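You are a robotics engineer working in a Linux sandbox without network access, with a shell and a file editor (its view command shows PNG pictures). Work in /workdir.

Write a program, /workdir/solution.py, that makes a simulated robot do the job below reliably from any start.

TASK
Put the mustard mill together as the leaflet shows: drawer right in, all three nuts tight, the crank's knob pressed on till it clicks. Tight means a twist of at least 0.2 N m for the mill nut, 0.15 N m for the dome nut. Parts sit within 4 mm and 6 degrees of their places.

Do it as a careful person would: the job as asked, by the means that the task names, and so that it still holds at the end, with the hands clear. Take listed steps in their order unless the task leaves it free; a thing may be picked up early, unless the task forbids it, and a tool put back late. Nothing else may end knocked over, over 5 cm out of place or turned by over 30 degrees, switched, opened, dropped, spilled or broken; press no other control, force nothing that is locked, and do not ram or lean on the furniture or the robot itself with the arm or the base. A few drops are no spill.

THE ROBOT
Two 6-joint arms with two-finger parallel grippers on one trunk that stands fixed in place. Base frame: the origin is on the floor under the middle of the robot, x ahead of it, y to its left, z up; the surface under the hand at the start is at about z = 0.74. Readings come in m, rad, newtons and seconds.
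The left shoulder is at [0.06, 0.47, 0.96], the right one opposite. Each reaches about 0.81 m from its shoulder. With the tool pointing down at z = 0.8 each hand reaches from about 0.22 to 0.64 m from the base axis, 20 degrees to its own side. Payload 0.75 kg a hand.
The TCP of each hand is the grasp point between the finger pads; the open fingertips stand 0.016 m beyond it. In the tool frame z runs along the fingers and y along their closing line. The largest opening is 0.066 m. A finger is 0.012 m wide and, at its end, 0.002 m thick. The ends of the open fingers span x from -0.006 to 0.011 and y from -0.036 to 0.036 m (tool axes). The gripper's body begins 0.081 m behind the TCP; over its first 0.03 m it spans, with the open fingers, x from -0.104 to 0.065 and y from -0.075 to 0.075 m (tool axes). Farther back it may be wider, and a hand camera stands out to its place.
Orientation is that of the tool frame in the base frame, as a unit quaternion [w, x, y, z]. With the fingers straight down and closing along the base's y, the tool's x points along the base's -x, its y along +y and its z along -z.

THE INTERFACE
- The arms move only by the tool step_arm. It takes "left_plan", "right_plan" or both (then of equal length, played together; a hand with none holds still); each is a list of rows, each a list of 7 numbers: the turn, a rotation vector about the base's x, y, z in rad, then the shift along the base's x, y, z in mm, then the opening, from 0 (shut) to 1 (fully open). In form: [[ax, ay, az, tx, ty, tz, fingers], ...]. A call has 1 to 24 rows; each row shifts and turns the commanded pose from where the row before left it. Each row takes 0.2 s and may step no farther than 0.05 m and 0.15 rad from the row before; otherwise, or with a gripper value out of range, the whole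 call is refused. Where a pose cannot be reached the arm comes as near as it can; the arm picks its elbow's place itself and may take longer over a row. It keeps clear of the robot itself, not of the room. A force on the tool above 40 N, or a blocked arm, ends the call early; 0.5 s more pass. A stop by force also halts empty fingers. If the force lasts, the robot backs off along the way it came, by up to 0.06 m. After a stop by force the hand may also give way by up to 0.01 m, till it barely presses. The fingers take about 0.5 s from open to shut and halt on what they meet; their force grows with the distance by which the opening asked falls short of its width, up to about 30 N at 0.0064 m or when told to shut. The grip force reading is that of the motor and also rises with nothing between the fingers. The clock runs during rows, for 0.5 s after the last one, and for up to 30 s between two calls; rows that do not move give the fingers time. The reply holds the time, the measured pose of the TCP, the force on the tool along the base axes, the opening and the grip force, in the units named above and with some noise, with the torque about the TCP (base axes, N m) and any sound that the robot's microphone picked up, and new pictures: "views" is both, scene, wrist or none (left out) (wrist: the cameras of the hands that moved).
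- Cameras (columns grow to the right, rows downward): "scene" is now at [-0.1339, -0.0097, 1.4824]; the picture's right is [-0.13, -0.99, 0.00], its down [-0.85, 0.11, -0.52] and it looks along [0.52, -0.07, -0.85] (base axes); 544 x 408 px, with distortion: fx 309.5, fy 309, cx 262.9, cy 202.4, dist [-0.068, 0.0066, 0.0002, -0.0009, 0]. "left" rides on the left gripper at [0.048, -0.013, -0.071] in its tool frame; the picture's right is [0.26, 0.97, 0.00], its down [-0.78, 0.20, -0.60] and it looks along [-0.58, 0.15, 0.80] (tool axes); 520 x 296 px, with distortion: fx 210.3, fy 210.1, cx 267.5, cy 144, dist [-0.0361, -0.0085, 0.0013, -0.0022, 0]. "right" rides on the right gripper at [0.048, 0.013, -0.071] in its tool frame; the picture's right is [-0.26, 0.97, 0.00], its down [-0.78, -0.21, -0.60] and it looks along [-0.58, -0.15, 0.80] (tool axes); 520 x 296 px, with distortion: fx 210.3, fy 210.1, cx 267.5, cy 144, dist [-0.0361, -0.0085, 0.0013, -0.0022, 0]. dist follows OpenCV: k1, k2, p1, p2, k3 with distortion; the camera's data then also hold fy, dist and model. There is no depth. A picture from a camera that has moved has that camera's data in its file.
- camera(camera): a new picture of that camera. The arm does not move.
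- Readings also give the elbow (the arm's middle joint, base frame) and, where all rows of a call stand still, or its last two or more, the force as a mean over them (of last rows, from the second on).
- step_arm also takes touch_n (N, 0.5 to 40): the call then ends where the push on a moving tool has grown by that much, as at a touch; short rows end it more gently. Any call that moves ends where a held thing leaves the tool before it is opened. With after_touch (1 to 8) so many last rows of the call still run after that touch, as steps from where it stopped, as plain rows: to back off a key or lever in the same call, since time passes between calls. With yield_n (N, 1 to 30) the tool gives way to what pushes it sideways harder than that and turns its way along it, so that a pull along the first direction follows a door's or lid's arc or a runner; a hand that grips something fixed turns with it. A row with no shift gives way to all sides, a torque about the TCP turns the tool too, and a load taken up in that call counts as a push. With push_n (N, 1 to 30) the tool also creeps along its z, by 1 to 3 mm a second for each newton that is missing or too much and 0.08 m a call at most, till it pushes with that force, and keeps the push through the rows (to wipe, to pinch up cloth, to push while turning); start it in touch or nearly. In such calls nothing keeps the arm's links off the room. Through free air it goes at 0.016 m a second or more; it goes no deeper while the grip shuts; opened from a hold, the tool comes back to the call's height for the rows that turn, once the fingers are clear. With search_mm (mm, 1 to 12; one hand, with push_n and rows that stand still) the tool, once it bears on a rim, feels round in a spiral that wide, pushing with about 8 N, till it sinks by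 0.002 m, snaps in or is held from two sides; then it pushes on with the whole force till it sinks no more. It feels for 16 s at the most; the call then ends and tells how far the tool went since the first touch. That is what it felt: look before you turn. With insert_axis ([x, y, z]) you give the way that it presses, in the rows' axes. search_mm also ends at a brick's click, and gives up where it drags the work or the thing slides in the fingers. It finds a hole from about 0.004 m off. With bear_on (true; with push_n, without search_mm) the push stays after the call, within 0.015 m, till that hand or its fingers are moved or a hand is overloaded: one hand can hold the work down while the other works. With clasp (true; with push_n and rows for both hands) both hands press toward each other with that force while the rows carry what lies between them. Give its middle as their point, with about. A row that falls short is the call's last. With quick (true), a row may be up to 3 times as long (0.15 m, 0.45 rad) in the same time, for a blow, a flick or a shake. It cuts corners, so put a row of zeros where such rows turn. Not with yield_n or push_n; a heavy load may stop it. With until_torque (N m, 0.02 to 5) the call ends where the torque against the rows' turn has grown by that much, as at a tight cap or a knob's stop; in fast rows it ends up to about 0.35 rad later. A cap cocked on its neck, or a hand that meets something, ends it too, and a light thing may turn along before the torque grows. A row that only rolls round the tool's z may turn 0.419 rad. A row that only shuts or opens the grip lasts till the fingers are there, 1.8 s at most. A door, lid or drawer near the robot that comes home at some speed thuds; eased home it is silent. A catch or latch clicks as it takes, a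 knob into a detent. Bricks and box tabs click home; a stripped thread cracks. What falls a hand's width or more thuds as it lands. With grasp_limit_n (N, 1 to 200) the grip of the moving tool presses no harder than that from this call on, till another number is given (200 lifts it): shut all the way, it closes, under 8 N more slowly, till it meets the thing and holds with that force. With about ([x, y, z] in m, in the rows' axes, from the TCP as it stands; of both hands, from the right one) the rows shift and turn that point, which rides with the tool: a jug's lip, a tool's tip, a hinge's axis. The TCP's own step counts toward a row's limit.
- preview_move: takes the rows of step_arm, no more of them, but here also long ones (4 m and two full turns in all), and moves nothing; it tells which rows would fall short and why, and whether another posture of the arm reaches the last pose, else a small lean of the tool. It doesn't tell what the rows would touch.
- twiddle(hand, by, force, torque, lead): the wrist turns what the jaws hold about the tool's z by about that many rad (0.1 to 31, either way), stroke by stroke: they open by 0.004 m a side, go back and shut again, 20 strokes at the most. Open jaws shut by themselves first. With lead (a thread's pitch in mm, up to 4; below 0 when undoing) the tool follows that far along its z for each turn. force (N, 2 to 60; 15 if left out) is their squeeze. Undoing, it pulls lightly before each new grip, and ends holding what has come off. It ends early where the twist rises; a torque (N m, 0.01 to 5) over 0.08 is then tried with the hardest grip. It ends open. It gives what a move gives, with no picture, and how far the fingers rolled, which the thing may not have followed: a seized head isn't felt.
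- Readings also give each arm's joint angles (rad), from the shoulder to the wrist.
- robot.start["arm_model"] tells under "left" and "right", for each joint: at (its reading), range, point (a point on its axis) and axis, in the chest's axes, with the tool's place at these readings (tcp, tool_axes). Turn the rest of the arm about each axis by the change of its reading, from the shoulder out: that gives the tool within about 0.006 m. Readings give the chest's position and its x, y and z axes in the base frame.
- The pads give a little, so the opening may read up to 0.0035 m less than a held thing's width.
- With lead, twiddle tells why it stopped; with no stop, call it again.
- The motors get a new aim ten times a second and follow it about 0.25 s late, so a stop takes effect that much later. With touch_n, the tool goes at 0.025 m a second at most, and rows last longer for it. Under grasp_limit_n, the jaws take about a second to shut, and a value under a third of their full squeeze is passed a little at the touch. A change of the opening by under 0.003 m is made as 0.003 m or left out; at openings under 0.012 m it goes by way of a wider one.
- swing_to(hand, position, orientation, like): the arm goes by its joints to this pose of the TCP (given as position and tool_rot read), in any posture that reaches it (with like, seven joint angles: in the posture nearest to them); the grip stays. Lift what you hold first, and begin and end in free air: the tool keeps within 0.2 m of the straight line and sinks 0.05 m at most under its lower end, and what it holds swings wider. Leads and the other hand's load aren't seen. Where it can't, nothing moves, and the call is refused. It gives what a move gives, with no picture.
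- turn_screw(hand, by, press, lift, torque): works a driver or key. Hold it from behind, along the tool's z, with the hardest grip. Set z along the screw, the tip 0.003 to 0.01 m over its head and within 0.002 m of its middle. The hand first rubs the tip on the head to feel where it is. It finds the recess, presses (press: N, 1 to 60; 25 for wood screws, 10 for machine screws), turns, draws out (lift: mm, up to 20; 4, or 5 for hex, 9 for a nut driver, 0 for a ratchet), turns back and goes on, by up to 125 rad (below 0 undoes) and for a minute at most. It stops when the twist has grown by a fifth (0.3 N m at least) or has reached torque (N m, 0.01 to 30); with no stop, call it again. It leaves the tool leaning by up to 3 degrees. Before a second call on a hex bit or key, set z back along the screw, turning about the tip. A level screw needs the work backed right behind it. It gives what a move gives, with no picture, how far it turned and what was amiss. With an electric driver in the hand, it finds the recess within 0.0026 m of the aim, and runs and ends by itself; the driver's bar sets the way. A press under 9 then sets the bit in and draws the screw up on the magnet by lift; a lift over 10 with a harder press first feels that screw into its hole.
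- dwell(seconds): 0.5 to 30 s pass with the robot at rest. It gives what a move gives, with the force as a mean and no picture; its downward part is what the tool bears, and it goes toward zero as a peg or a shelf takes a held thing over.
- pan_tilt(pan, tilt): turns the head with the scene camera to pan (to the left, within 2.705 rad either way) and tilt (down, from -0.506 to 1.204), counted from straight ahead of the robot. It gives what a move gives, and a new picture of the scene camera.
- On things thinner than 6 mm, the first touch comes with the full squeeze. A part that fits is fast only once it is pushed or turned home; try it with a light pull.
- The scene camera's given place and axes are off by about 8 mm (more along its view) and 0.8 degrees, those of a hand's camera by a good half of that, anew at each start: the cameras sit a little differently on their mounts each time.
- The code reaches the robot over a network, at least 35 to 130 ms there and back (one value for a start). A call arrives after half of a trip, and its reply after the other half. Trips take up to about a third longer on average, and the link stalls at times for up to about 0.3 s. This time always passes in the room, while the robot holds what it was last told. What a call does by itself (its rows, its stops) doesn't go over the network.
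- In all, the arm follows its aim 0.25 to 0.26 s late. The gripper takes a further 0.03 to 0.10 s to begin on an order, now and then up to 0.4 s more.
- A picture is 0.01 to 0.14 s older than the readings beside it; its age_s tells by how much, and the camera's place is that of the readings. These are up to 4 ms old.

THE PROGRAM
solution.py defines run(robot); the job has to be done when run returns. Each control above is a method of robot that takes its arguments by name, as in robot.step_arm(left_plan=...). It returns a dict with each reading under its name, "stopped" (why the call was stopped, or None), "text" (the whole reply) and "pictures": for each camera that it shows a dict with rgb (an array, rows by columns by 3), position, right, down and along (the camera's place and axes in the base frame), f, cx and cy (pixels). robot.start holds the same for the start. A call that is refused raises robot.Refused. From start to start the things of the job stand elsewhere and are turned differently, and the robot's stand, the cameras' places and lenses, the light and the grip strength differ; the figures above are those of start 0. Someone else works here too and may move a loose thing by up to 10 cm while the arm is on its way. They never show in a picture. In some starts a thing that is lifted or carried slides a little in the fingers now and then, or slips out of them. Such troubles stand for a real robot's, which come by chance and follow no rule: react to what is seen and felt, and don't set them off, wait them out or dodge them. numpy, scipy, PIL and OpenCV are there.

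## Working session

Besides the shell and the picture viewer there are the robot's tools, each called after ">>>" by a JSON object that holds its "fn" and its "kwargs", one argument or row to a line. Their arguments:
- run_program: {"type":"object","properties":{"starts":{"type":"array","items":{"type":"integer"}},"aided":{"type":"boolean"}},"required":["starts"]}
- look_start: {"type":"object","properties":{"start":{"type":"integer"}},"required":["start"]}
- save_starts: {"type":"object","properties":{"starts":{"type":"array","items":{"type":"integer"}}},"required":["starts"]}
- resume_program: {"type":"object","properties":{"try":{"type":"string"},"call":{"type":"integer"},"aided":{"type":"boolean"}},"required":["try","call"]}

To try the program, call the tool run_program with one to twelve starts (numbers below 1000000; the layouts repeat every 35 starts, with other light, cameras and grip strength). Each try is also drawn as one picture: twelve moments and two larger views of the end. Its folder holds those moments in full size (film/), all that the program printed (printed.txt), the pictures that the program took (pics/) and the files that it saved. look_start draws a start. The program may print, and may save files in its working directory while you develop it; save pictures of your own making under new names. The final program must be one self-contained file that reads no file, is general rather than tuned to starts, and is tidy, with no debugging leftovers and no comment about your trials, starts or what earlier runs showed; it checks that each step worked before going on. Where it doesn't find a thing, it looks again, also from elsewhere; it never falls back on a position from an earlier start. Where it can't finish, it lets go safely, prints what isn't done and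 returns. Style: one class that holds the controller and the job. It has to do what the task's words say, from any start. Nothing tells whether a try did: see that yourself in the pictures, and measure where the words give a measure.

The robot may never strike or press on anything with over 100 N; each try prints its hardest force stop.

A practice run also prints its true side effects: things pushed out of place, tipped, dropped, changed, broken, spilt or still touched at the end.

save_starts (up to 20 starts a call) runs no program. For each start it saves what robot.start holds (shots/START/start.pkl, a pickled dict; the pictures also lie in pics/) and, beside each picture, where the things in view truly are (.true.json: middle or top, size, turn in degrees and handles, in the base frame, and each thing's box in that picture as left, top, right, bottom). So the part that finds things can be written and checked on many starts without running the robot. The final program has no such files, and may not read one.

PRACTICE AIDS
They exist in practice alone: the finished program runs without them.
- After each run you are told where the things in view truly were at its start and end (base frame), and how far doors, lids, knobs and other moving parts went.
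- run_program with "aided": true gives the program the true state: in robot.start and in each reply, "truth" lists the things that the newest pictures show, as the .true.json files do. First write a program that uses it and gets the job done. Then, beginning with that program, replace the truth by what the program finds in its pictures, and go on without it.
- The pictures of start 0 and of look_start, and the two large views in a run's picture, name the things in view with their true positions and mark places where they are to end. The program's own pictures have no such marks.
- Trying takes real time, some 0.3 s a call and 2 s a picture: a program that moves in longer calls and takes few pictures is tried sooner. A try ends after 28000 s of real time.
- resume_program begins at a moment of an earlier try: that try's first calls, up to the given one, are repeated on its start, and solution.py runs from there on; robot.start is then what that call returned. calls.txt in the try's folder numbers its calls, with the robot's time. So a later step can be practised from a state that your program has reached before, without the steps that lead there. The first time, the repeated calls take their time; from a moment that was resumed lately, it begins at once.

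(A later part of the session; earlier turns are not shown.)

```bash
cd /workdir && ls && wc -l src/* && cat mk.sh && cat f1.py && cat t_dry.py
```

```text
body_items.pkl
body_items2.pkl
crop.py
dev.py
dry_a.txt
dry_b.txt
e10.py
e11.py
e12.py
e3.py
e4.py
e5.py
e6.py
e7.py
e8.py
e9.py
ev.sh
f0.py
f1.py
f2.py
f3.py
f4.py
f5.py
fits.py
lg.sh
lint.py
log.txt
m_body.py
mk.sh
mont.py
old
p1.txt
p2.txt
part_items.pkl
pics
plot.py
runs
shots
solution.py
src
start0
t1.py
t_b.py
t_ba.py
t_ba2.py
t_c2.py
t_ck.py
t_col.py
t_d.py
t_det.py
t_drv.py
t_drv2.py
t_dry.py
t_i.py
t_i2.py
t_ik.py
t_ik2.py
t_ik3.py
t_k.py
t_lf.py
t_lf2.py
t_m.py
t_mis.py
t_o.py
t_p.py
t_plan.py
t_q.py
t_r.py
t_range.py
t_reg.py
t_st.py
t_st2.py
t_st3.py
t_st4.py
t_st5.py
t_tr.py
t_trim.py
t_v.py
t_x.py
tab.py
x_dev.py
x_exp.py
zo.py
zoom.py
   343 src/a_geom.py
   129 src/b_fit.py
    53 src/c0_hand.py
   111 src/d_arm.py
   146 src/d_parts.py
   156 src/d_search.py
   191 src/e_belief.py
   157 src/f_motion.py
   253 src/g_handle.py
   186 src/h_screw.py
   130 src/i_find.py
   106 src/j_job.py
  1961 total
cat src/[a-k]*_*.py x_dev.py $1 > solution.py; python3 lint.py solution.py
def run(robot):
    s = Dev(robot)
    try: s.assemble()
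    except Exception: traceback.print_exc(file=sys.stdout, limit=-3)
    print('calls', s.calls, 'cpu', round(time.process_time()))
import sys; ks=list(map(int,sys.argv[1:])); sys.argv[0]='y'; exec(open('/workdir/t_plan.py').read())
Dev0=Dev
class Refused(Exception): pass
R.Refused=Refused
class Dev(Dev0):
    ev=None; worst=0; rows=0
    def say(s,*a):
        if a[0] in ('TROUBLE',) and len([e for e in s.ev if 'TROUBLE' in e])<2: s.ev.append(' '.join(map(str,(*a,s.unsure))))
        if a[0]=='friction': s.ev.append(f'arc {a[1][0]}{a[2]}:{a[3]-a[4]}')
        if a[0]=='PLAN' and a[1]=='crank': s.ev.append(f'CRANK {a[2][0]} {a[3]} {a[5]}'.replace('cost ','').replace(' lean ','/').replace(' az',''))
        if a[0]=='LEAD': s.ev.append(f'lead {a[1][0][0]}{a[1][1]},{a[1][2]}:{a[2]:.0f}/{a[3]}')
        if a[0]=='PRESS': s.ev.append(f'press {a[2][0]}{a[3]}:{a[1]:.1f}')
        if a[0]=='post' and not a[1]: s.ev.append('nopost '+str(s.unsure))
    def checkpoint(s,t): pass
    def find_mill(s): pass
    def find_parts(s):
        for n in PARTS: s.parts.add(n)
    def take_command(s,h): pass
    def drive(s,hand,path,free=True,force=(0,0,0)):
        s.arms[hand].joints=np.array(path[-1]); s.poses[hand+' joints']=tool_at(path[-1]); s.rows+=len(path)
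        for q in path:
            if ((q<LIMITS[:,0])|(q>LIMITS[:,1])).any(): s.ev.append(f'LIMIT {s.unsure} {q}'); break
        if force[2]<-10: s.sounds.append('snap')
        s.readings['stopped']=None
    def set_opening(s,hand,o):
        s.arms[hand].opening=o; s.readings[hand+'_gripper_width']=min(o,66)/1000
    def grip(s,hand,w): s.set_opening(hand,w); return True
    def crank_looks_red(s): return True
    def look(s,hand,*names): return {s.arms[hand].load,'mill',*names}
    def twist_after(s,hand,name,tools):
        s.follow(hand,tools); 
        if s.width(hand)>30: return 0
        s.poses[name][2,3]=THREADS[sort_of(name)][0]; return 1
for k in ks:
    t0=time.time(); s=setup(k); s.ev=[]
    import io
    b=io.StringIO()
    with contextlib.redirect_stdout(b): s.assemble()
    print(k,s.axis[:2].astype(int),s.rows,'|'.join(s.ev),f'{time.time()-t0:.0f}s',b.getvalue().replace('The mustard mill is put together.','OK').strip().split('\n')[-1][:100],flush=True)
```

```bash
cd /workdir && cat src/a_geom.py src/d_arm.py src/d_parts.py
```

```text
"""Puts the mustard mill together.

Lengths are in mm, angles in degrees unless a name says otherwise, poses are 4x4 matrices.
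The hand cameras are located by fitting edge models of the mill and its parts to their pictures,
so that each part is steered onto its seat by what the camera sees, not by the joint readings.
"""
import contextlib
import functools
import itertools
from collections import Counter, namedtuple
from types import SimpleNamespace

import cv2
import numpy as np
from scipy import ndimage
from scipy.optimize import least_squares
from scipy.spatial import ConvexHull, cKDTree
from scipy.spatial.transform import Rotation

# ---------------------------------------------------------------- poses

X, Y, Z = np.eye(3)


def unit(v):
    v = np.asarray(v, float)
    return v / np.maximum(np.linalg.norm(v, axis=-1, keepdims=True), 1e-12)


def turn(axis, degrees):
    return cv2.Rodrigues(unit(axis) * np.radians(degrees))[0]


def turn_of(vector):
    return cv2.Rodrigues(np.array(vector, float))[0]


def vector_of(rotation):
    """Rotation vector in rad."""
    return Rotation.from_matrix(rotation).as_rotvec()


def turn_between(a, b):
    """The shortest rotation that takes direction a to direction b."""
    a, b = unit(a), unit(b)
    cross = np.cross(a, b)
    if np.linalg.norm(cross) < 1e-9:
        return np.eye(3) if a @ b > 0 else turn(np.cross(a, X if abs(a[0]) < 0.9 else Y), 180)
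    return turn_of(unit(cross) * np.arctan2(np.linalg.norm(cross), a @ b))


def angle_between(a, b):
    return np.degrees(np.arccos(np.clip(unit(a) @ unit(b), -1, 1)))


def pose(place=(0, 0, 0), rotation=None):
    m = np.eye(4)
    m[:3, 3] = place
    if rotation is not None:
        m[:3, :3] = rotation
    return m


def inverse(m):
    return pose(-m[:3, :3].T @ m[:3, 3], m[:3, :3].T)


def apply(m, points):
    return np.asarray(points, float) @ m[:3, :3].T + m[:3, 3]


def turned_about(point, rotation):
    return pose(np.asarray(point) - rotation @ point, rotation)


def screw(vector):
    k = np.cross(np.eye(3), vector)
    return np.eye(3) + k / 2 + k @ k / 6 + k @ k @ k / 24


def pose_of(motion):
    """The pose that a small motion (three turns in rad, three shifts) leads to."""
    return pose(screw(motion[:3]) @ motion[3:], turn_of(motion[:3]))


def motion_of(m):
    vector = vector_of(m[:3, :3])
    return np.concatenate([vector, np.linalg.solve(screw(vector), m[:3, 3])])


def adjoint(frame):
    """Carries small motions out of a frame."""
    carry = np.zeros((6, 6))
    carry[:3, :3] = carry[3:, 3:] = frame[:3, :3]
    carry[3:, :3] = np.cross(frame[:3, 3], frame[:3, :3].T).T
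    return carry


def doubt_of(frame, turns, shifts):
    """Covariance of a small motion, from spreads about and along the axes of a frame."""
    root = adjoint(frame) * np.concatenate([np.radians(turns) * np.ones(3), shifts * np.ones(3)])
    return root @ root.T


def apart(a, b):
    """The distance and the angle between two poses."""
    return np.linalg.norm(a[:3, 3] - b[:3, 3]), np.degrees(np.linalg.norm(vector_of(a[:3, :3] @ b[:3, :3].T)))


def between(a, b, share):
    rotation = turn_of(share * vector_of(b[:3, :3] @ a[:3, :3].T)) @ a[:3, :3]
    return pose(a[:3, 3] + share * (b[:3, 3] - a[:3, 3]), rotation)


def heading(v):
    return np.degrees(np.arctan2(v[1], v[0]))


def level(degrees):
    return np.array([np.cos(np.radians(degrees)), np.sin(np.radians(degrees)), 0.0])


def lattice(*spans):
    return np.stack(np.meshgrid(*spans), -1).reshape(-1, len(spans)).astype(float)


def wrap(degrees, period=360.0):
    return (degrees + period / 2) % period - period / 2


# ---------------------------------------------------------------- shapes

# points and tangents sample the edges. An edge with the normals of its two faces shows only as an outline.
# flanks are turned surfaces, whose outline depends on the view; blocks (convex) and lathes are the solids.
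Shape = namedtuple('Shape', 'points tangents faces weights flanks blocks lathes')
NOTHING = Shape(np.zeros((0, 3)), np.zeros((0, 3)), np.zeros((0, 2, 3)), np.zeros(0), [], [], [])
SPACING = 2.0


def edges(points, tangents, weight):
    return Shape(points, tangents, np.zeros((len(points), 2, 3)), np.full(len(points), float(weight)), [], [], [])


def join(*shapes):
    shapes = (NOTHING, *shapes)
    return Shape(*(np.concatenate([s[i] for s in shapes]) for i in range(4)),
                 *(sum((s[i] for s in shapes), []) for i in range(4, 7)))


def bare(shape):
    """The solids of a shape without its edges."""
    return NOTHING._replace(blocks=shape.blocks, lathes=shape.lathes)


def moved(shape, m):
    back, rotation = inverse(m), m[:3, :3].T
    blocks = [(planes @ back, colour, [(apply(m, c), a @ rotation, r) for c, a, r in bores])
              for planes, colour, bores in shape.blocks]
    flanks, lathes = ([(m @ frame, *rest) for frame, *rest in items] for items in (shape.flanks, shape.lathes))
    return Shape(apply(m, shape.points), shape.tangents @ rotation, shape.faces @ rotation, shape.weights,
                 flanks, blocks, lathes)


def line(a, b, weight=1.0, spacing=SPACING):
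    a, b = np.array(a, float), np.array(b, float)
    n = max(1, int(np.linalg.norm(b - a) / spacing + 0.013))
    share = (np.arange(n)[:, None] + 1.0) / (n + 1)
    return edges(a + share * (b - a), np.tile(unit(b - a), (n, 1)), weight)


def outline(corners, z, weight=1.0, spacing=SPACING):
    return join(*(line((*a, z), (*b, z), weight, spacing) for a, b in zip(corners, np.roll(corners, -1, 0))))


def circle(radius, z, at=(0, 0), weight=1.0):
    n = max(14, int(2 * np.pi * radius / SPACING + 0.013))
    a = (np.arange(n) + 0.5) * 2 * np.pi / n
    ring = np.stack([np.cos(a), np.sin(a), 0 * a], 1)
    return edges(ring * radius + (*at, z), np.cross(Z, ring), weight)


def block(corners, colour, bores=()):
    """The convex solid around the corners, less the bores (x, y, radius) along z; it has no edges."""
    planes = np.unique(np.round(ConvexHull(corners).equations, 6), axis=0)
    holes = [(np.array([x, y, 0.0]), Z, r) for x, y, r in bores]
    return NOTHING._replace(blocks=[(planes, colour, holes)])


def prism(corners, z0, z1, colour, weight=1.0, spacing=SPACING, bores=()):
    solid = block([(*c, z) for c in corners for z in (z0, z1)], colour, bores)
    if not weight:
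        return solid
    uprights = [line((*c, z0), (*c, z1), weight, spacing) for c in corners]
    return join(solid, outline(corners, z0, weight, spacing), outline(corners, z1, weight, spacing), *uprights)


def rectangle(x0, x1, y0, y1):
    return [(x0, y0), (x1, y0), (x1, y1), (x0, y1)]


def box(x0, x1, y0, y1, z0, z1, colour, weight=1.0, spacing=SPACING, bores=()):
    return prism(rectangle(x0, x1, y0, y1), z0, z1, colour, weight, spacing, bores)


def lathe(profile, colour, at=(0, 0), weight=1.0):
    """A turned solid about z. The profile's points are (radius, z, weight of the edge there; 0 for a smooth bend)."""
    frame = pose((*at, 0))
    cuts = np.array([(*a[:2], *b[:2]) for a, b in zip(profile, profile[1:])], float)
    flanks = [(frame, *cut, weight) for cut in cuts if cut[3] - cut[1] > 1.2 and min(cut[0], cut[2]) > 0]
    circles = []
    for i, (r, z, sharp) in enumerate(profile):
        if r > 0 and sharp:
            circles.append(circle(r, z, at, sharp))
        elif r > 0 and 0 < i < len(cuts):
            rim = circle(r, z, at, weight)
            out = np.cross(rim.tangents, Z)
            faces = [(z1 - z0) * out + (r0 - r1) * Z for r0, z0, r1, z1 in cuts[i - 1:i + 1]]
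            circles.append(rim._replace(faces=np.stack(faces, 1)))
    return join(NOTHING._replace(flanks=flanks, lathes=[(frame, cuts, colour)]), *circles)


def edges_seen_from(shape, eye):
    """The edge samples of a shape, with the outlines that its turned surfaces have for this eye."""
    shown = (shape.faces * (shape.points - eye)[:, None]).sum(2).prod(1) <= 0
    points, tangents, weights = [shape.points[shown]], [shape.tangents[shown]], [shape.weights[shown]]
    for frame, r0, z0, r1, z1, weight in shape.flanks:
        ex, ey, ez = (eye - frame[:3, 3]) @ frame[:3, :3]
        cosine = (r0 + (r1 - r0) * (ez - z0) / (z1 - z0)) / max(np.hypot(ex, ey), 1e-6)
        if abs(cosine) > 0.97:
            continue
        n = max(1, int(np.hypot(r1 - r0, z1 - z0) / SPACING + 0.013))
        share = (np.arange(n)[:, None] + 0.5) / n
        for side in (-1, 1):
            a = np.arctan2(ey, ex) + side * np.arccos(cosine)
            low, high = apply(frame, [(r * np.cos(a), r * np.sin(a), z) for r, z in ((r0, z0), (r1, z1))])
            points.append(low + share * (high - low))
            tangents.append(np.tile(unit(high - low), (n, 1)))
            weights.append(np.full(n, weight))
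    return np.concatenate(points), np.concatenate(tangents), np.concatenate(weights)


def skin(shape):
    """Points on a shape's edges and all over its turned surfaces."""
    points = [shape.points]
    for frame, cuts, _ in shape.lathes:
        for r0, z0, r1, z1 in cuts:
            n = int(np.hypot(r1 - r0, z1 - z0) / 4) + 1
            points += [apply(frame, circle(r0 + (r1 - r0) * i / n, z0 + (z1 - z0) * i / n).points[::2]) for i in range(n)]
    return np.concatenate(points)


def gap(shape, points):
    """How far the points at least stay from a shape's blocks; negative inside."""
    return min((planes[:, :3] @ points.T + planes[:, 3:]).max(0).min(initial=999.0) for planes, _, _ in shape.blocks)


def cast(shape, eye, rays):
    """Depth, in ray lengths, and colour of what each ray from the eye meets first."""
    depth, colours = np.full(len(rays), np.inf), np.full(len(rays), -1)
    with np.errstate(divide='ignore', invalid='ignore'):
        for planes, colour, bores in shape.blocks:
            slope = rays @ planes[:, :3].T
            t = -(planes[:, :3] @ eye + planes[:, 3]) / slope
            near = np.where(slope < 0, t, -np.inf).max(1)
            far = np.where(slope >= 0, t, np.inf).min(1)
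            for centre, axis, radius in bores:
                e, d = np.cross(eye - centre, axis), np.cross(rays, axis)
                a, b, c = (d * d).sum(1), d @ e, e @ e - radius ** 2
                inside = a * near ** 2 + 2 * b * near + c < 0
                near = np.where(inside, (np.sqrt(b * b - a * c) - b) / a, near)
            hit = (near < far) & (near > 0) & (near < depth)
            depth[hit], colours[hit] = near[hit], colour
        for frame, cuts, colour in shape.lathes:
            e, d = (eye - frame[:3, 3]) @ frame[:3, :3], rays @ frame[:3, :3]
            middle = Z * (cuts[:, 1].min() + cuts[:, 3].max()) / 2
            size = np.hypot(cuts[:, [0, 2]], cuts[:, [1, 3]] - middle[2]).max() + 0.1
            close = np.flatnonzero((e - middle) @ (e - middle) - (d @ (e - middle)) ** 2 / (d * d).sum(1) < size ** 2)
            if not len(close):
                continue
            dx, dy, dz = d[close].T[:, :, None]
            r0, z0, r1, z1 = cuts.T
            flat = np.abs(z1 - z0) < 1e-6
            k = (r1 - r0) / np.where(flat, 1, z1 - z0)
            r = r0 + k * (e[2] - z0)
            a = dx * dx + dy * dy - (k * dz) ** 2
            b = e[0] * dx + e[1] * dy - r * k * dz
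            root = np.sqrt(b * b - a * (e[0] ** 2 + e[1] ** 2 - r * r))
            t = (z0 - e[2]) / dz
            out = np.hypot(e[0] + t * dx, e[1] + t * dy)
            best = np.where(flat & ((out - r0) * (out - r1) <= 0) & (t > 0), t, np.inf)
            for t in ((-b - root) / a, (-b + root) / a):
                z = e[2] + t * dz
                best = np.minimum(best, np.where(~flat & ((z - z0) * (z - z1) <= 0) & (t > 0), t, np.inf))
            best = best.min(1)
            hit = best < depth[close]
            depth[close[hit]], colours[close[hit]] = best[hit], colour
    return depth, colours


# ---------------------------------------------------------------- pictures

# lens is (fx, fy, cx, cy, k1, k2, p1, p2); given is the camera's pose as the robot reckons it
Picture = namedtuple('Picture', 'rgb tone lens given')


def picture_of(data):
    rgb = np.asarray(data['rgb'], np.float32)
    lens = (data['f'], data.get('fy', data['f']), data['cx'], data['cy'], *np.asarray(data.get('dist', np.zeros(4)))[:4])
    axes = Rotation.from_matrix(np.array([data['right'], data['down'], data['along']]).T).as_matrix()
    tone = cv2.GaussianBlur(np.log(rgb + 40.0), (0, 0), 0.6)
    return Picture(rgb, tone, lens, pose(np.asarray(data['position']) * 1000, axes))


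def project(lens, points):
    """Pixels of points given in the camera's frame; far outside the picture for those out of view."""
    fx, fy, cx, cy, k1, k2, p1, p2 = lens
    z = np.maximum(points[..., 2], 1e-3)
    x, y = points[..., 0] / z, points[..., 1] / z
    rr = np.minimum(x * x + y * y, 2.9)
    bend = 1 + k1 * rr + k2 * rr * rr
    return np.stack([cx + fx * (x * bend + 2 * p1 * x * y + p2 * (rr + 2 * x * x)),
                     cy + fy * (y * bend + 2 * p2 * x * y + p1 * (rr + 2 * y * y))], -1)


def rays_of(lens, pixels):
    """Rays of unit depth, in the camera's frame."""
    pixels = np.asarray(pixels, float)
    rays = np.concatenate([(pixels - lens[2:4]) / lens[:2], np.ones(pixels.shape[:-1] + (1,))], -1)
    for _ in range(12):
        rays[..., :2] += (pixels - project(lens, rays)) / lens[:2]
    return rays


def sample(image, pixels):
    flat = pixels.reshape(-1, 2).astype(np.float32)
    grid = np.resize(flat, (-(-len(flat) // 512), 512, 2))
    values = cv2.remap(image, grid, None, cv2.INTER_LINEAR, borderMode=cv2.BORDER_REPLICATE)
    return values.reshape((-1,) + image.shape[2:])[:len(flat)].reshape(pixels.shape[:-1] + image.shape[2:])


def in_frame(picture, pixels, margin=2):
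    rows, columns = picture.rgb.shape[:2]
    return ((pixels >= margin) & (pixels <= (columns - 1 - margin, rows - 1 - margin))).all(-1)


# ---------------------------------------------------------------- the arms, each in the frame of its shoulder

HANDS, OTHER = ('left', 'right'), {'left': 'right', 'right': 'left'}
SHOULDERS = {'left': np.array([60.0, 470.0, 960.0]), 'right': np.array([60.0, -470.0, 960.0])}
SENSE = {'left': np.array([-1.0, 1, 1, -1, 1, -1]), 'right': np.ones(6)}
UPPER_ARM, FOREARM, HAND, WRIST_REACH = np.array([59.6, 0.0, 300.0]), 300.0, 199.7, 603.0
LINKS = (np.zeros(3), np.zeros(3), UPPER_ARM, Z * FOREARM, np.zeros(3), np.zeros(3))
JOINT_AXES = np.array([Z, Y, Y, Z, Y, Z])
LIMITS = np.array([(-3.054, 3.054), (-1.815, 1.221), (0.035, 3.106), (-3.054, 3.054), (-1.832, 2.199), (-3.054, 3.054)])
DOWN = np.diag([-1.0, 1.0, -1.0])
PARKED = np.array([0.0, -0.55, 1.95, 0.0, 1.5, 0.0])
FOREARM_SOLID = cuboid((-38, 38), (-38, 38), (-300, 25))
MASSES = ((1, (42, 0, 210), 0.8), (2, (0, 0, 150), 0.8), (4, (0, 0, 100), 0.3), (5, (-15, 0, 100), 0.6))  # joint, place, kg
LEAST_TURN = np.array([0.6, 0.8, 1.2, 2.5, 2.0, 4.0]) / 1000  # rad; a joint is not turned back for less
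STIFFNESS = np.array([350.0, 400.0, 300.0, 125.0, 150.0, 11.0])  # N m per rad


def joint_frames(joints):
    """The frames of the six joints and of the tool. Joint angles are in rad, in the right arm's sense."""
    frames = [np.eye(4)]
    for link, axis, angle in zip(LINKS, JOINT_AXES, joints):
        frames.append(frames[-1] @ pose(link, turn_of(axis * angle)))
    return frames[1:] + [frames[-1] @ pose(Z * HAND)]


def tool_at(joints):
    return joint_frames(joints)[-1]


def joint_motions(frames):
    """The motion that each joint gives per rad, as columns."""
    frames = np.array(frames[:6])
    axes = (frames[:, :3, :3] @ JOINT_AXES[:, :, None])[:, :, 0]
    return np.hstack([axes, np.cross(frames[:, :3, 3], axes)]).T


def joint_torques(frames, point, force):
    """What a force in N at a point asks of each joint, in N m."""
    return np.concatenate([np.cross(point, force), force]) @ joint_motions(frames) / 1000


def joint_play(frames, load_kg):
    """How far each joint sags from its aim under the weights, and how far friction holds it back, in rad."""
    weight = sum(joint_torques(frames, apply(frames[j], place), -9.81 * kg * Z) * (np.arange(6) <= j)
                 for j, place, kg in (*MASSES, (5, HAND * Z, load_kg)))
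    sag = np.array([0, 2, -2, 0, -1, 0]) + weight * (0, 2.5, 3.3, 9, 7, 0)
    return sag / 1000, (np.array([3.9, 2.5, 1.8, 0.8, 0.8, 3.5]) + np.abs(weight) * (0, 1.25, 1.1, 1, 1, 0)) / 1000


def joints_for(tool, near=PARKED):
    """Joint angles for a tool pose, or None beyond reach; of the wrist's two ways the nearer one."""
    wrist = tool[:3, 3] - HAND * tool[:3, 2]
    upper, crook = np.linalg.norm(UPPER_ARM), np.arctan2(UPPER_ARM[0], UPPER_ARM[2])
    cosine = (wrist @ wrist - upper ** 2 - FOREARM ** 2) / (2 * upper * FOREARM)
    if abs(cosine) > 0.9995:
        return None
    bend, waist = np.arccos(cosine), np.arctan2(wrist[1], wrist[0])
    lift = (np.arctan2(np.hypot(wrist[0], wrist[1]), wrist[2]) - crook
            - np.arctan2(FOREARM * np.sin(bend), upper + FOREARM * np.cos(bend)))
    w = (turn_of(Z * waist) @ turn_of(Y * (lift + bend + crook))).T @ tool[:3, :3]
    options = [np.array([waist, lift, bend + crook, np.arctan2(s * w[1, 2], s * w[0, 2]),
                         s * np.arccos(np.clip(w[2, 2], -1, 1)), np.arctan2(s * w[2, 1], -s * w[2, 0])]) for s in (1, -1)]
    return min(options, key=lambda q: np.abs(q - near)[3:5].sum())


def within_reach(tool, tip):
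    """The tool's pose, leaned about a point of it by as much as it takes to bring the wrist in reach."""
    tip = apply(tool, tip)
    back = apply(tool, -HAND * Z) - tip
    cosine = (tip @ tip + back @ back - WRIST_REACH ** 2) / (2 * np.sqrt((tip @ tip) * (back @ back)))
    lean = max(angle_between(back, -tip) - np.degrees(np.arccos(np.clip(cosine, -1, 1))), 0)
    return turned_about(tip, turn(unit(np.cross(tip, back)), lean)) @ tool


def drawn_back(joints, by):
    """The posture with the tool this far back along its fingers; the same if the arm can't do that."""
    back = joints_for(tool_at(joints) @ pose(-by * Z), joints)
    return back if by and strain(back) < np.inf and np.abs(back - joints).max() < 1 else joints


def strain(joints):
    """How awkward a posture is: infinite too near a limit, the straight elbow or the straight wrist."""
    if joints is None:
        return np.inf
    room = min((joints - LIMITS[:, 0]).min(), (LIMITS[:, 1] - joints).min())
    margins = np.array([room - 0.1, joints[2] - 0.42, abs(joints[4]) - 0.2, 1.7 - abs(joints[3]), 1.75 - abs(joints[0])])
    if margins.min() < -0.07:
        return np.inf
    return np.exp(-margins / 0.2) @ (1, 5, 1, 1, 1) - 200 * min(margins.min(), 0) + 0.1 * joints[3] ** 2 + 0.03 * joints[5] ** 2


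def aimed(azimuth, lean, roll=0.0):
    """Tool axes with the fingers leaning from straight down toward the azimuth; unrolled, the camera trails."""
    return turn(Z, azimuth) @ turn(Y, -lean) @ DOWN @ turn(Z, roll)


def joint_path(stops, pace, eased=False):
    """Postures along the straight ways between the stops, so that the tool goes about pace from one to the next."""
    stops = np.array(stops)
    lengths = []
    for a, b in zip(stops, stops[1:]):
        tools = [tool_at(q) for q in np.linspace(a, b, 6)]
        lengths.append(1e-6 + 5 * max(max(np.multiply(apart(s, t), (1, 5))) for s, t in zip(tools, tools[1:])))
    marks = np.concatenate([[0], np.cumsum(lengths)])
    steps = np.ones(int(marks[-1] / pace) + 1 + 3 * eased)
    if eased:
        steps[[0, -2, -1]] = 0.5, 0.5, 0.15
    along = np.concatenate([[0], np.cumsum(steps)]) * marks[-1] / steps.sum()
    return np.array([np.interp(along, marks, column) for column in stops.T]).T


# ---------------------------------------------------------------- the mill and its parts

# The mill's frame lies on the board under the mill's axis, with x away from the drawer's side and z up.
# A part's frame lies in the middle of its foot; the drawer's on its panel's back, with x into the mill.
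BOARD, SEARCHED, TABLE_TOP = (-225, 85, -380, 380), (-260, 261, -420, 421), -8.0
SOLE, FRONT, RECESS, TOP, STUD_Y, STUD_TOP = 10.7, -50.3, 59.3, 66.7, 54.3, 146.5
CONE_Z, BRIDGE_Z, NUT_Z, CRANK_Z, DOME_Z = 51.2, 125.1, 135.0, 153.2, 163.2
SHAFT_TOP, CRANK_ARM, PIN_TOP, KNOB_TOP, LEAD_IN, PITCH = 174.2, 78.5, 26.3, 34.0, 4.0, 1.25


def mill_body():
    label = moved(outline(rectangle(52.5, 64.1, -35.3, 35.3), 0), pose((FRONT - 0.3, 0, 0), turn(Y, -90)))
    parts = [box(-117.6, 61.8, -77.3, 77.3, 2.6, SOLE, IRON, spacing=4), box(-117.6, 61.8, -77.3, 77.3, 0, 3, IRON, 0), label,
             box(FRONT, 52.5, -69.8, 69.8, 50.1, TOP, WALNUT, spacing=3, bores=[(0, 0, 28.8)]),
             box(-35, 35, -35, 35, 50.1, RECESS, WALNUT, 0), circle(28.8, TOP), circle(28.8, RECESS, weight=0.5)]
    for side in (1, -1):
        wall = np.array([(-50, 67.5), (-50, 31.9), (-45, 29.7), (50.1, 29.7), (50.1, 67.5)]) * (1, side)
        stud = [(4, TOP, 0.5), (4, STUD_TOP - 1.1, 0), (2.9, STUD_TOP, 0.7), (0, STUD_TOP, 0)]
        parts += [prism(wall, SOLE, 50.1, WALNUT, 0.5, spacing=3), lathe(stud, STEEL, at=(0, side * STUD_Y))]
    return join(*parts)


def board():
    """The work board on the table, with the rests and pegs that the parts come on."""
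    rests = [box(x0, x1, y - 4, y + 4, 0, 7, WHITE, 0.01, spacing=4)
             for x0, x1, y in ((-70, -30, 260), (-70, -30, 320), (-160, -122, 262), (-160, -122, 311))]
    pegs = [lathe([(r, 0, 0), (r, h, 0), (0, h, 0)], WHITE, at, 0.01)
            for r, h, at in ((21, 8, (-60, -150)), (4, 16, (30, -235)), (4, 16, (30, -295)))]
    return join(*rests, *pegs)


def drawer():
    w, length, h = 27.5, 85, 32
    walls = [box(*span, BEECH, 0) for span in ((0, length, -w, 3.5 - w, 0, h), (0, length, w - 3.5, w, 0, h), (0, 4.4, -w, w, 0, h),
                                               (length - 3.5, length, -w, w, 0, h), (0, length, -w, w, 0, 4))]
    rims = [outline(rectangle(0, length, -w, w), z) for z in (0, h)] + [outline(rectangle(4.4, length - 3.5, 3.5 - w, w - 3.5), h)]
    knob = lathe([(4.5, 0, 0.5), (4.5, 9, 0), (8.1, 10, 1), (8.1, 20.5, 0), (6.1, 22.5, 1), (0, 22.5, 0)], BRASS)
    return join(*walls, *rims, *(line((length, y, 0), (length, y, h)) for y in (-w, w)),
                box(-8.3, 0, -35, 35, 0, 35.6, BEECH), moved(knob, pose((-8.3, 0, 19), turn(Y, -90))))


def cone():
    burr = [(0, 0, 0), (3, 0, 0), (3, 6, 0), (17.5, 6, 1), (18, 6.7, 0), (9.7, 31, 1), (0, 31, 0)]
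    shaft = [(7, 31, 1), (7, 102, 1), (5.5, 102, 0), (5.5, 110, 0), (4.1, 112, 0.5), (2.6, 112, 0), (2.6, 122, 0), (1.6, 123, 1), (0, 123, 0)]
    return join(lathe(burr, GREY), lathe(shaft, STEEL))


def bridge():
    holes = [(0, 0, 8.4), (0, STUD_Y, 5), (0, -STUD_Y, 5)]
    return join(box(-12.8, 12.8, -68.2, 68.2, 0, 9.9, IRON, bores=holes), *(circle(r, z, (x, y)) for x, y, r in holes for z in (0, 9.9)))


def crank():
    end = (CRANK_ARM, 0)
    hole = outline([6.1 * level(a)[:2] for a in range(30, 360, 60)], 10, spacing=1.5)
    return join(lathe([(5.3, 0, 0), (13.1, 0, 1), (13.1, 10, 1), (5.3, 10, 0), (5.3, 0, 0)], RED), hole,
                lathe([(0, 0, 0), (10.8, 0, 1), (10.8, 10, 1), (0, 10, 0)], RED, end),
                lathe([(3.9, 10, 0.5), (3.9, PIN_TOP - 1, 0), (2.9, PIN_TOP, 1), (0, PIN_TOP, 0)], STEEL, end),
                box(11, CRANK_ARM - 7, -6.7, 6.7, 0, 10, RED, 0),
                *(line((13, y, z), (CRANK_ARM - 9, y, z)) for y in (-6.7, 6.7) for z in (0, 10)))


# tool: the tool's pose in the part's frame; width: the part's between the pads; cost: how poor a hold it is;
# firm: whether the part can be pushed home in it
Hold = namedtuple('Hold', 'tool width cost firm')
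# twins: the motions that take the part into itself; rests: how it may lie on a flat top, turned any way
Kind = namedtuple('Kind', 'kg shape skin middle holds twins rests')
SPINS = [pose(rotation=turn(Z, a)) for a in range(0, 360, 15)]
SAME = [np.eye(4)]


def holds(point, width, leans, azimuths=(0,), rolls=(0,), tilt=np.eye(3), cost=0.0, firm=True):
    return [Hold(pose(point, tilt @ aimed(azimuth, lean, roll)) @ pose(-PAD), width, cost + roll / 600 + abs(lean - 25) / 200, firm)
            for lean in leans for azimuth in azimuths for roll in rolls]


def kind(kg, shape, part_holds, twins, tilts=(0,)):
    points = skin(shape)
    middle = (points.min(0) + points.max(0)) / 2
    rests = [pose(rotation=turn(Y, tilt)) @ pose(-middle) for tilt in tilts]
    return Kind(kg, shape, points, middle, part_holds, twins, [pose(-apply(rest, points)[:, 2].min() * Z) @ rest for rest in rests])


UPRIGHT_LEANS, LYING_LEANS = (0, 15, 25, 35, 45), (50, 60, 70, 80, 90)
KINDS = {
    'drawer': kind(0.06, drawer(), holds((-24.5, 0, 19), 16.2, (0, 20, 30, 40)) + holds((25, 0, 24), 55, (0,), (0, 180), cost=3), SAME),
    'ring': kind(0.18, lathe([(19.5, 0, 1), (26.4, 0, 1), (27.2, 1, 0), (27.2, 23.2, 1), (25.8, 25.5, 0.5), (23, 25.5, 1), (19.5, 4, 1),
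                        (19.5, 0, 0)], GREY), holds((0, 0, 20), 54.4, (0, 25, 35, 40, 45, 50)), SPINS),
    'cone': kind(0.2, cone(), holds((0, 0, 70), 14, UPRIGHT_LEANS) + holds((0, 0, 88), 14, UPRIGHT_LEANS, cost=0.5)
                 + holds((0, 0, 62), 14, LYING_LEANS, rolls=(0, 180), cost=3), SPINS, (0, 96.6)),
    'hopper': kind(0.12, lathe([(27.8, 0, 0), (30.5, 0, 1), (30.5, 23.5, 0), (41.5, 49, 0), (40.9, 50.3, 0), (39.3, 50.3, 0.5),
                          (23, 19, 0.3), (23, 18, 0), (27.8, 18, 0), (27.8, 0, 0)], BRASS),
                   holds((-36.4, 0, 41), 3, (0, 15, 30), (90, -90), tilt=turn(Y, -25.5)), SPINS),
    'pillar': kind(0.04, lathe([(4.4, 0, 1), (8.8, 0, 1), (8.8, 57.6, 1), (4.4, 57.6, 1), (4.4, 0, 0)], BLACK),
                   holds((0, 0, 50), 18, UPRIGHT_LEANS) + holds((-3.5, 0, 48), 18, LYING_LEANS, rolls=(0, 180), cost=1),
                   SPINS + [s @ pose(Z * 57.6, turn(X, 180)) for s in SPINS], (0, 90, 45)),
    'bridge': kind(0.2, bridge(), holds((0, 0, 11), 26, (0, 20, 30, 40, 45, 50), (90,)) + holds((0, -14, 11), 26, (40, 50), (90,), cost=3),
                   [np.eye(4), pose(rotation=turn(Z, 180))]),
    'mill nut': kind(0.04, lathe([(4, 0, 0.5), (9, 0, 0.5), (9, 3.8, 0), (12.6, 3.8, 0), (13.2, 4.5, 0), (13.2, 13.3, 0), (12.6, 14, 1),
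                            (4, 14, 1), (4, 0, 0)], BRASS), holds((0, 0, 12.5), 26, UPRIGHT_LEANS), SPINS),
    'crank': kind(0.1, crank(), holds((0, 0, 11.3), 26.2, (0, 25, 38), (-18, 0, 18, 165, 180, 195))
                  + holds((0, 0, 11.3), 26.2, (45, 52), (-18, 160, 200), cost=1)
                  + [hold for x in (26, 40, 54) for hold in holds((x, 0, 11.3), 13.4, (0, 25, 45), (0, 180), firm=False)], SAME),
    'dome nut': kind(0.06, lathe([(4, 0, 0), (13, 0, 1), (13, 12.8, 0), (11.6, 16, 0), (9.1, 17.9, 0), (0, 19, 0)], STEEL),
                     holds((0, 0, 12.5), 26, UPRIGHT_LEANS), SPINS),
    'knob': kind(0.02, lathe([(0, 16, 0), (4, 16, 0), (5, 0, 1), (11.4, 0, 1), (12.6, 1.9, 0), (12.6, 29.3, 0), (11.4, 31.8, 0),
                        (8.5, 33.7, 0), (0, 34, 0)], WALNUT),
                 holds((0, 0, 21), 25.4, UPRIGHT_LEANS) + holds((0, 0, 19), 25.4, LYING_LEANS, rolls=(0, 180)), SPINS, (0, 90)),
}

# A part goes to one of its seats against the way. From the distance clear on it is free of the mill; at the gates it can catch,
# and is then turned by up to the twist either way. The seats are on the thing named last.
Step = namedtuple('Step', 'seats way clear gates twist on', defaults=(Z, 0, (), 0, 'mill'))


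def over_studs(z):
    return [pose((0, side * STUD_Y, z)) for side in (1, -1)]


STEPS = {
    'drawer': Step([pose((FRONT, 0, SOLE + 1.5))], unit((-85, 0, 3.5)), 85, (85,)),
    'ring': Step([pose(RECESS * Z)], Z, TOP - RECESS, (TOP - RECESS,)),
    'cone': Step([pose(CONE_Z * Z)], Z, 34, (6,)),
    'hopper': Step([pose(TOP * Z)], Z, SHAFT_TOP - TOP, (17.5,)),
    'pillar': Step(over_studs(TOP + 0.4), Z, STUD_TOP - TOP, (STUD_TOP - TOP,)),
    'bridge': Step([pose(BRIDGE_Z * Z)], Z, SHAFT_TOP - BRIDGE_Z, (CRANK_Z - BRIDGE_Z, STUD_TOP - BRIDGE_Z), 1),
    'mill nut': Step(over_studs(STUD_TOP - LEAD_IN), Z, LEAD_IN, (LEAD_IN,)),
    'crank': Step([pose(CRANK_Z * Z, turn(Z, a)) for a in range(110, 151, 10)], Z, SHAFT_TOP - CRANK_Z, (19, 7.5), 32),
    'dome nut': Step([pose((SHAFT_TOP - LEAD_IN) * Z)], Z, LEAD_IN, (LEAD_IN,)),
    'knob': Step([pose((CRANK_ARM, 0, 10))], Z, PIN_TOP - 10, (PIN_TOP - 10,), on='crank'),
}
# The parts, the most striking first, and for each nut the height and the twist in N m at which it is tight.
PARTS = ('drawer', 'hopper', 'crank', 'bridge', 'ring', 'knob', 'mill nut 1', 'mill nut 2', 'cone', 'pillar 1', 'pillar 2', 'dome nut')
THREADS = {'mill nut': (NUT_Z, 0.2), 'dome nut': (DOME_Z + 1, 0.22)}
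CRANK_SHOWN, CRANK_HELD = 270, 116  # its azimuth in the leaflet, and while the left hand keeps it from turning with its nut
TRUNK = join(box(-400, 184, -700, 700, 0, 836, IRON, 0), line((184, -700, 836), (184, 700, 836), spacing=10),  # in the base frame
             *(box(x - 64, x + 64, y - 64, y + 64, 836, 1060, IRON, spacing=16) for x, y, _ in SHOULDERS.values()))
CONE_STAND = pose((-60, -150, 2))
MILL, FIXTURES = mill_body(), board()
BOARD_TOP = np.array([(*corner, 0.0) for corner in rectangle(*BOARD)])
SHEET = np.array([(-87, -210, TABLE_TOP), (-87, 210, TABLE_TOP), (47, 210, 257), (47, -210, 257)])  # the leaflet's, on its stand
LEAFLET = join(block([*SHEET - 5 * X, *SHEET[:2] + 190 * X], STEEL), *(line(SHEET[i - 1], SHEET[i], spacing=8) for i in range(4)))
GROUND = join(box(*BOARD, -20, 0, WHITE, 0), box(-280, 400, -700, 700, -400, TABLE_TOP, TABLE, 0))
MILL_SKIN, FIXTURES_SKIN = skin(MILL), skin(FIXTURES)
```

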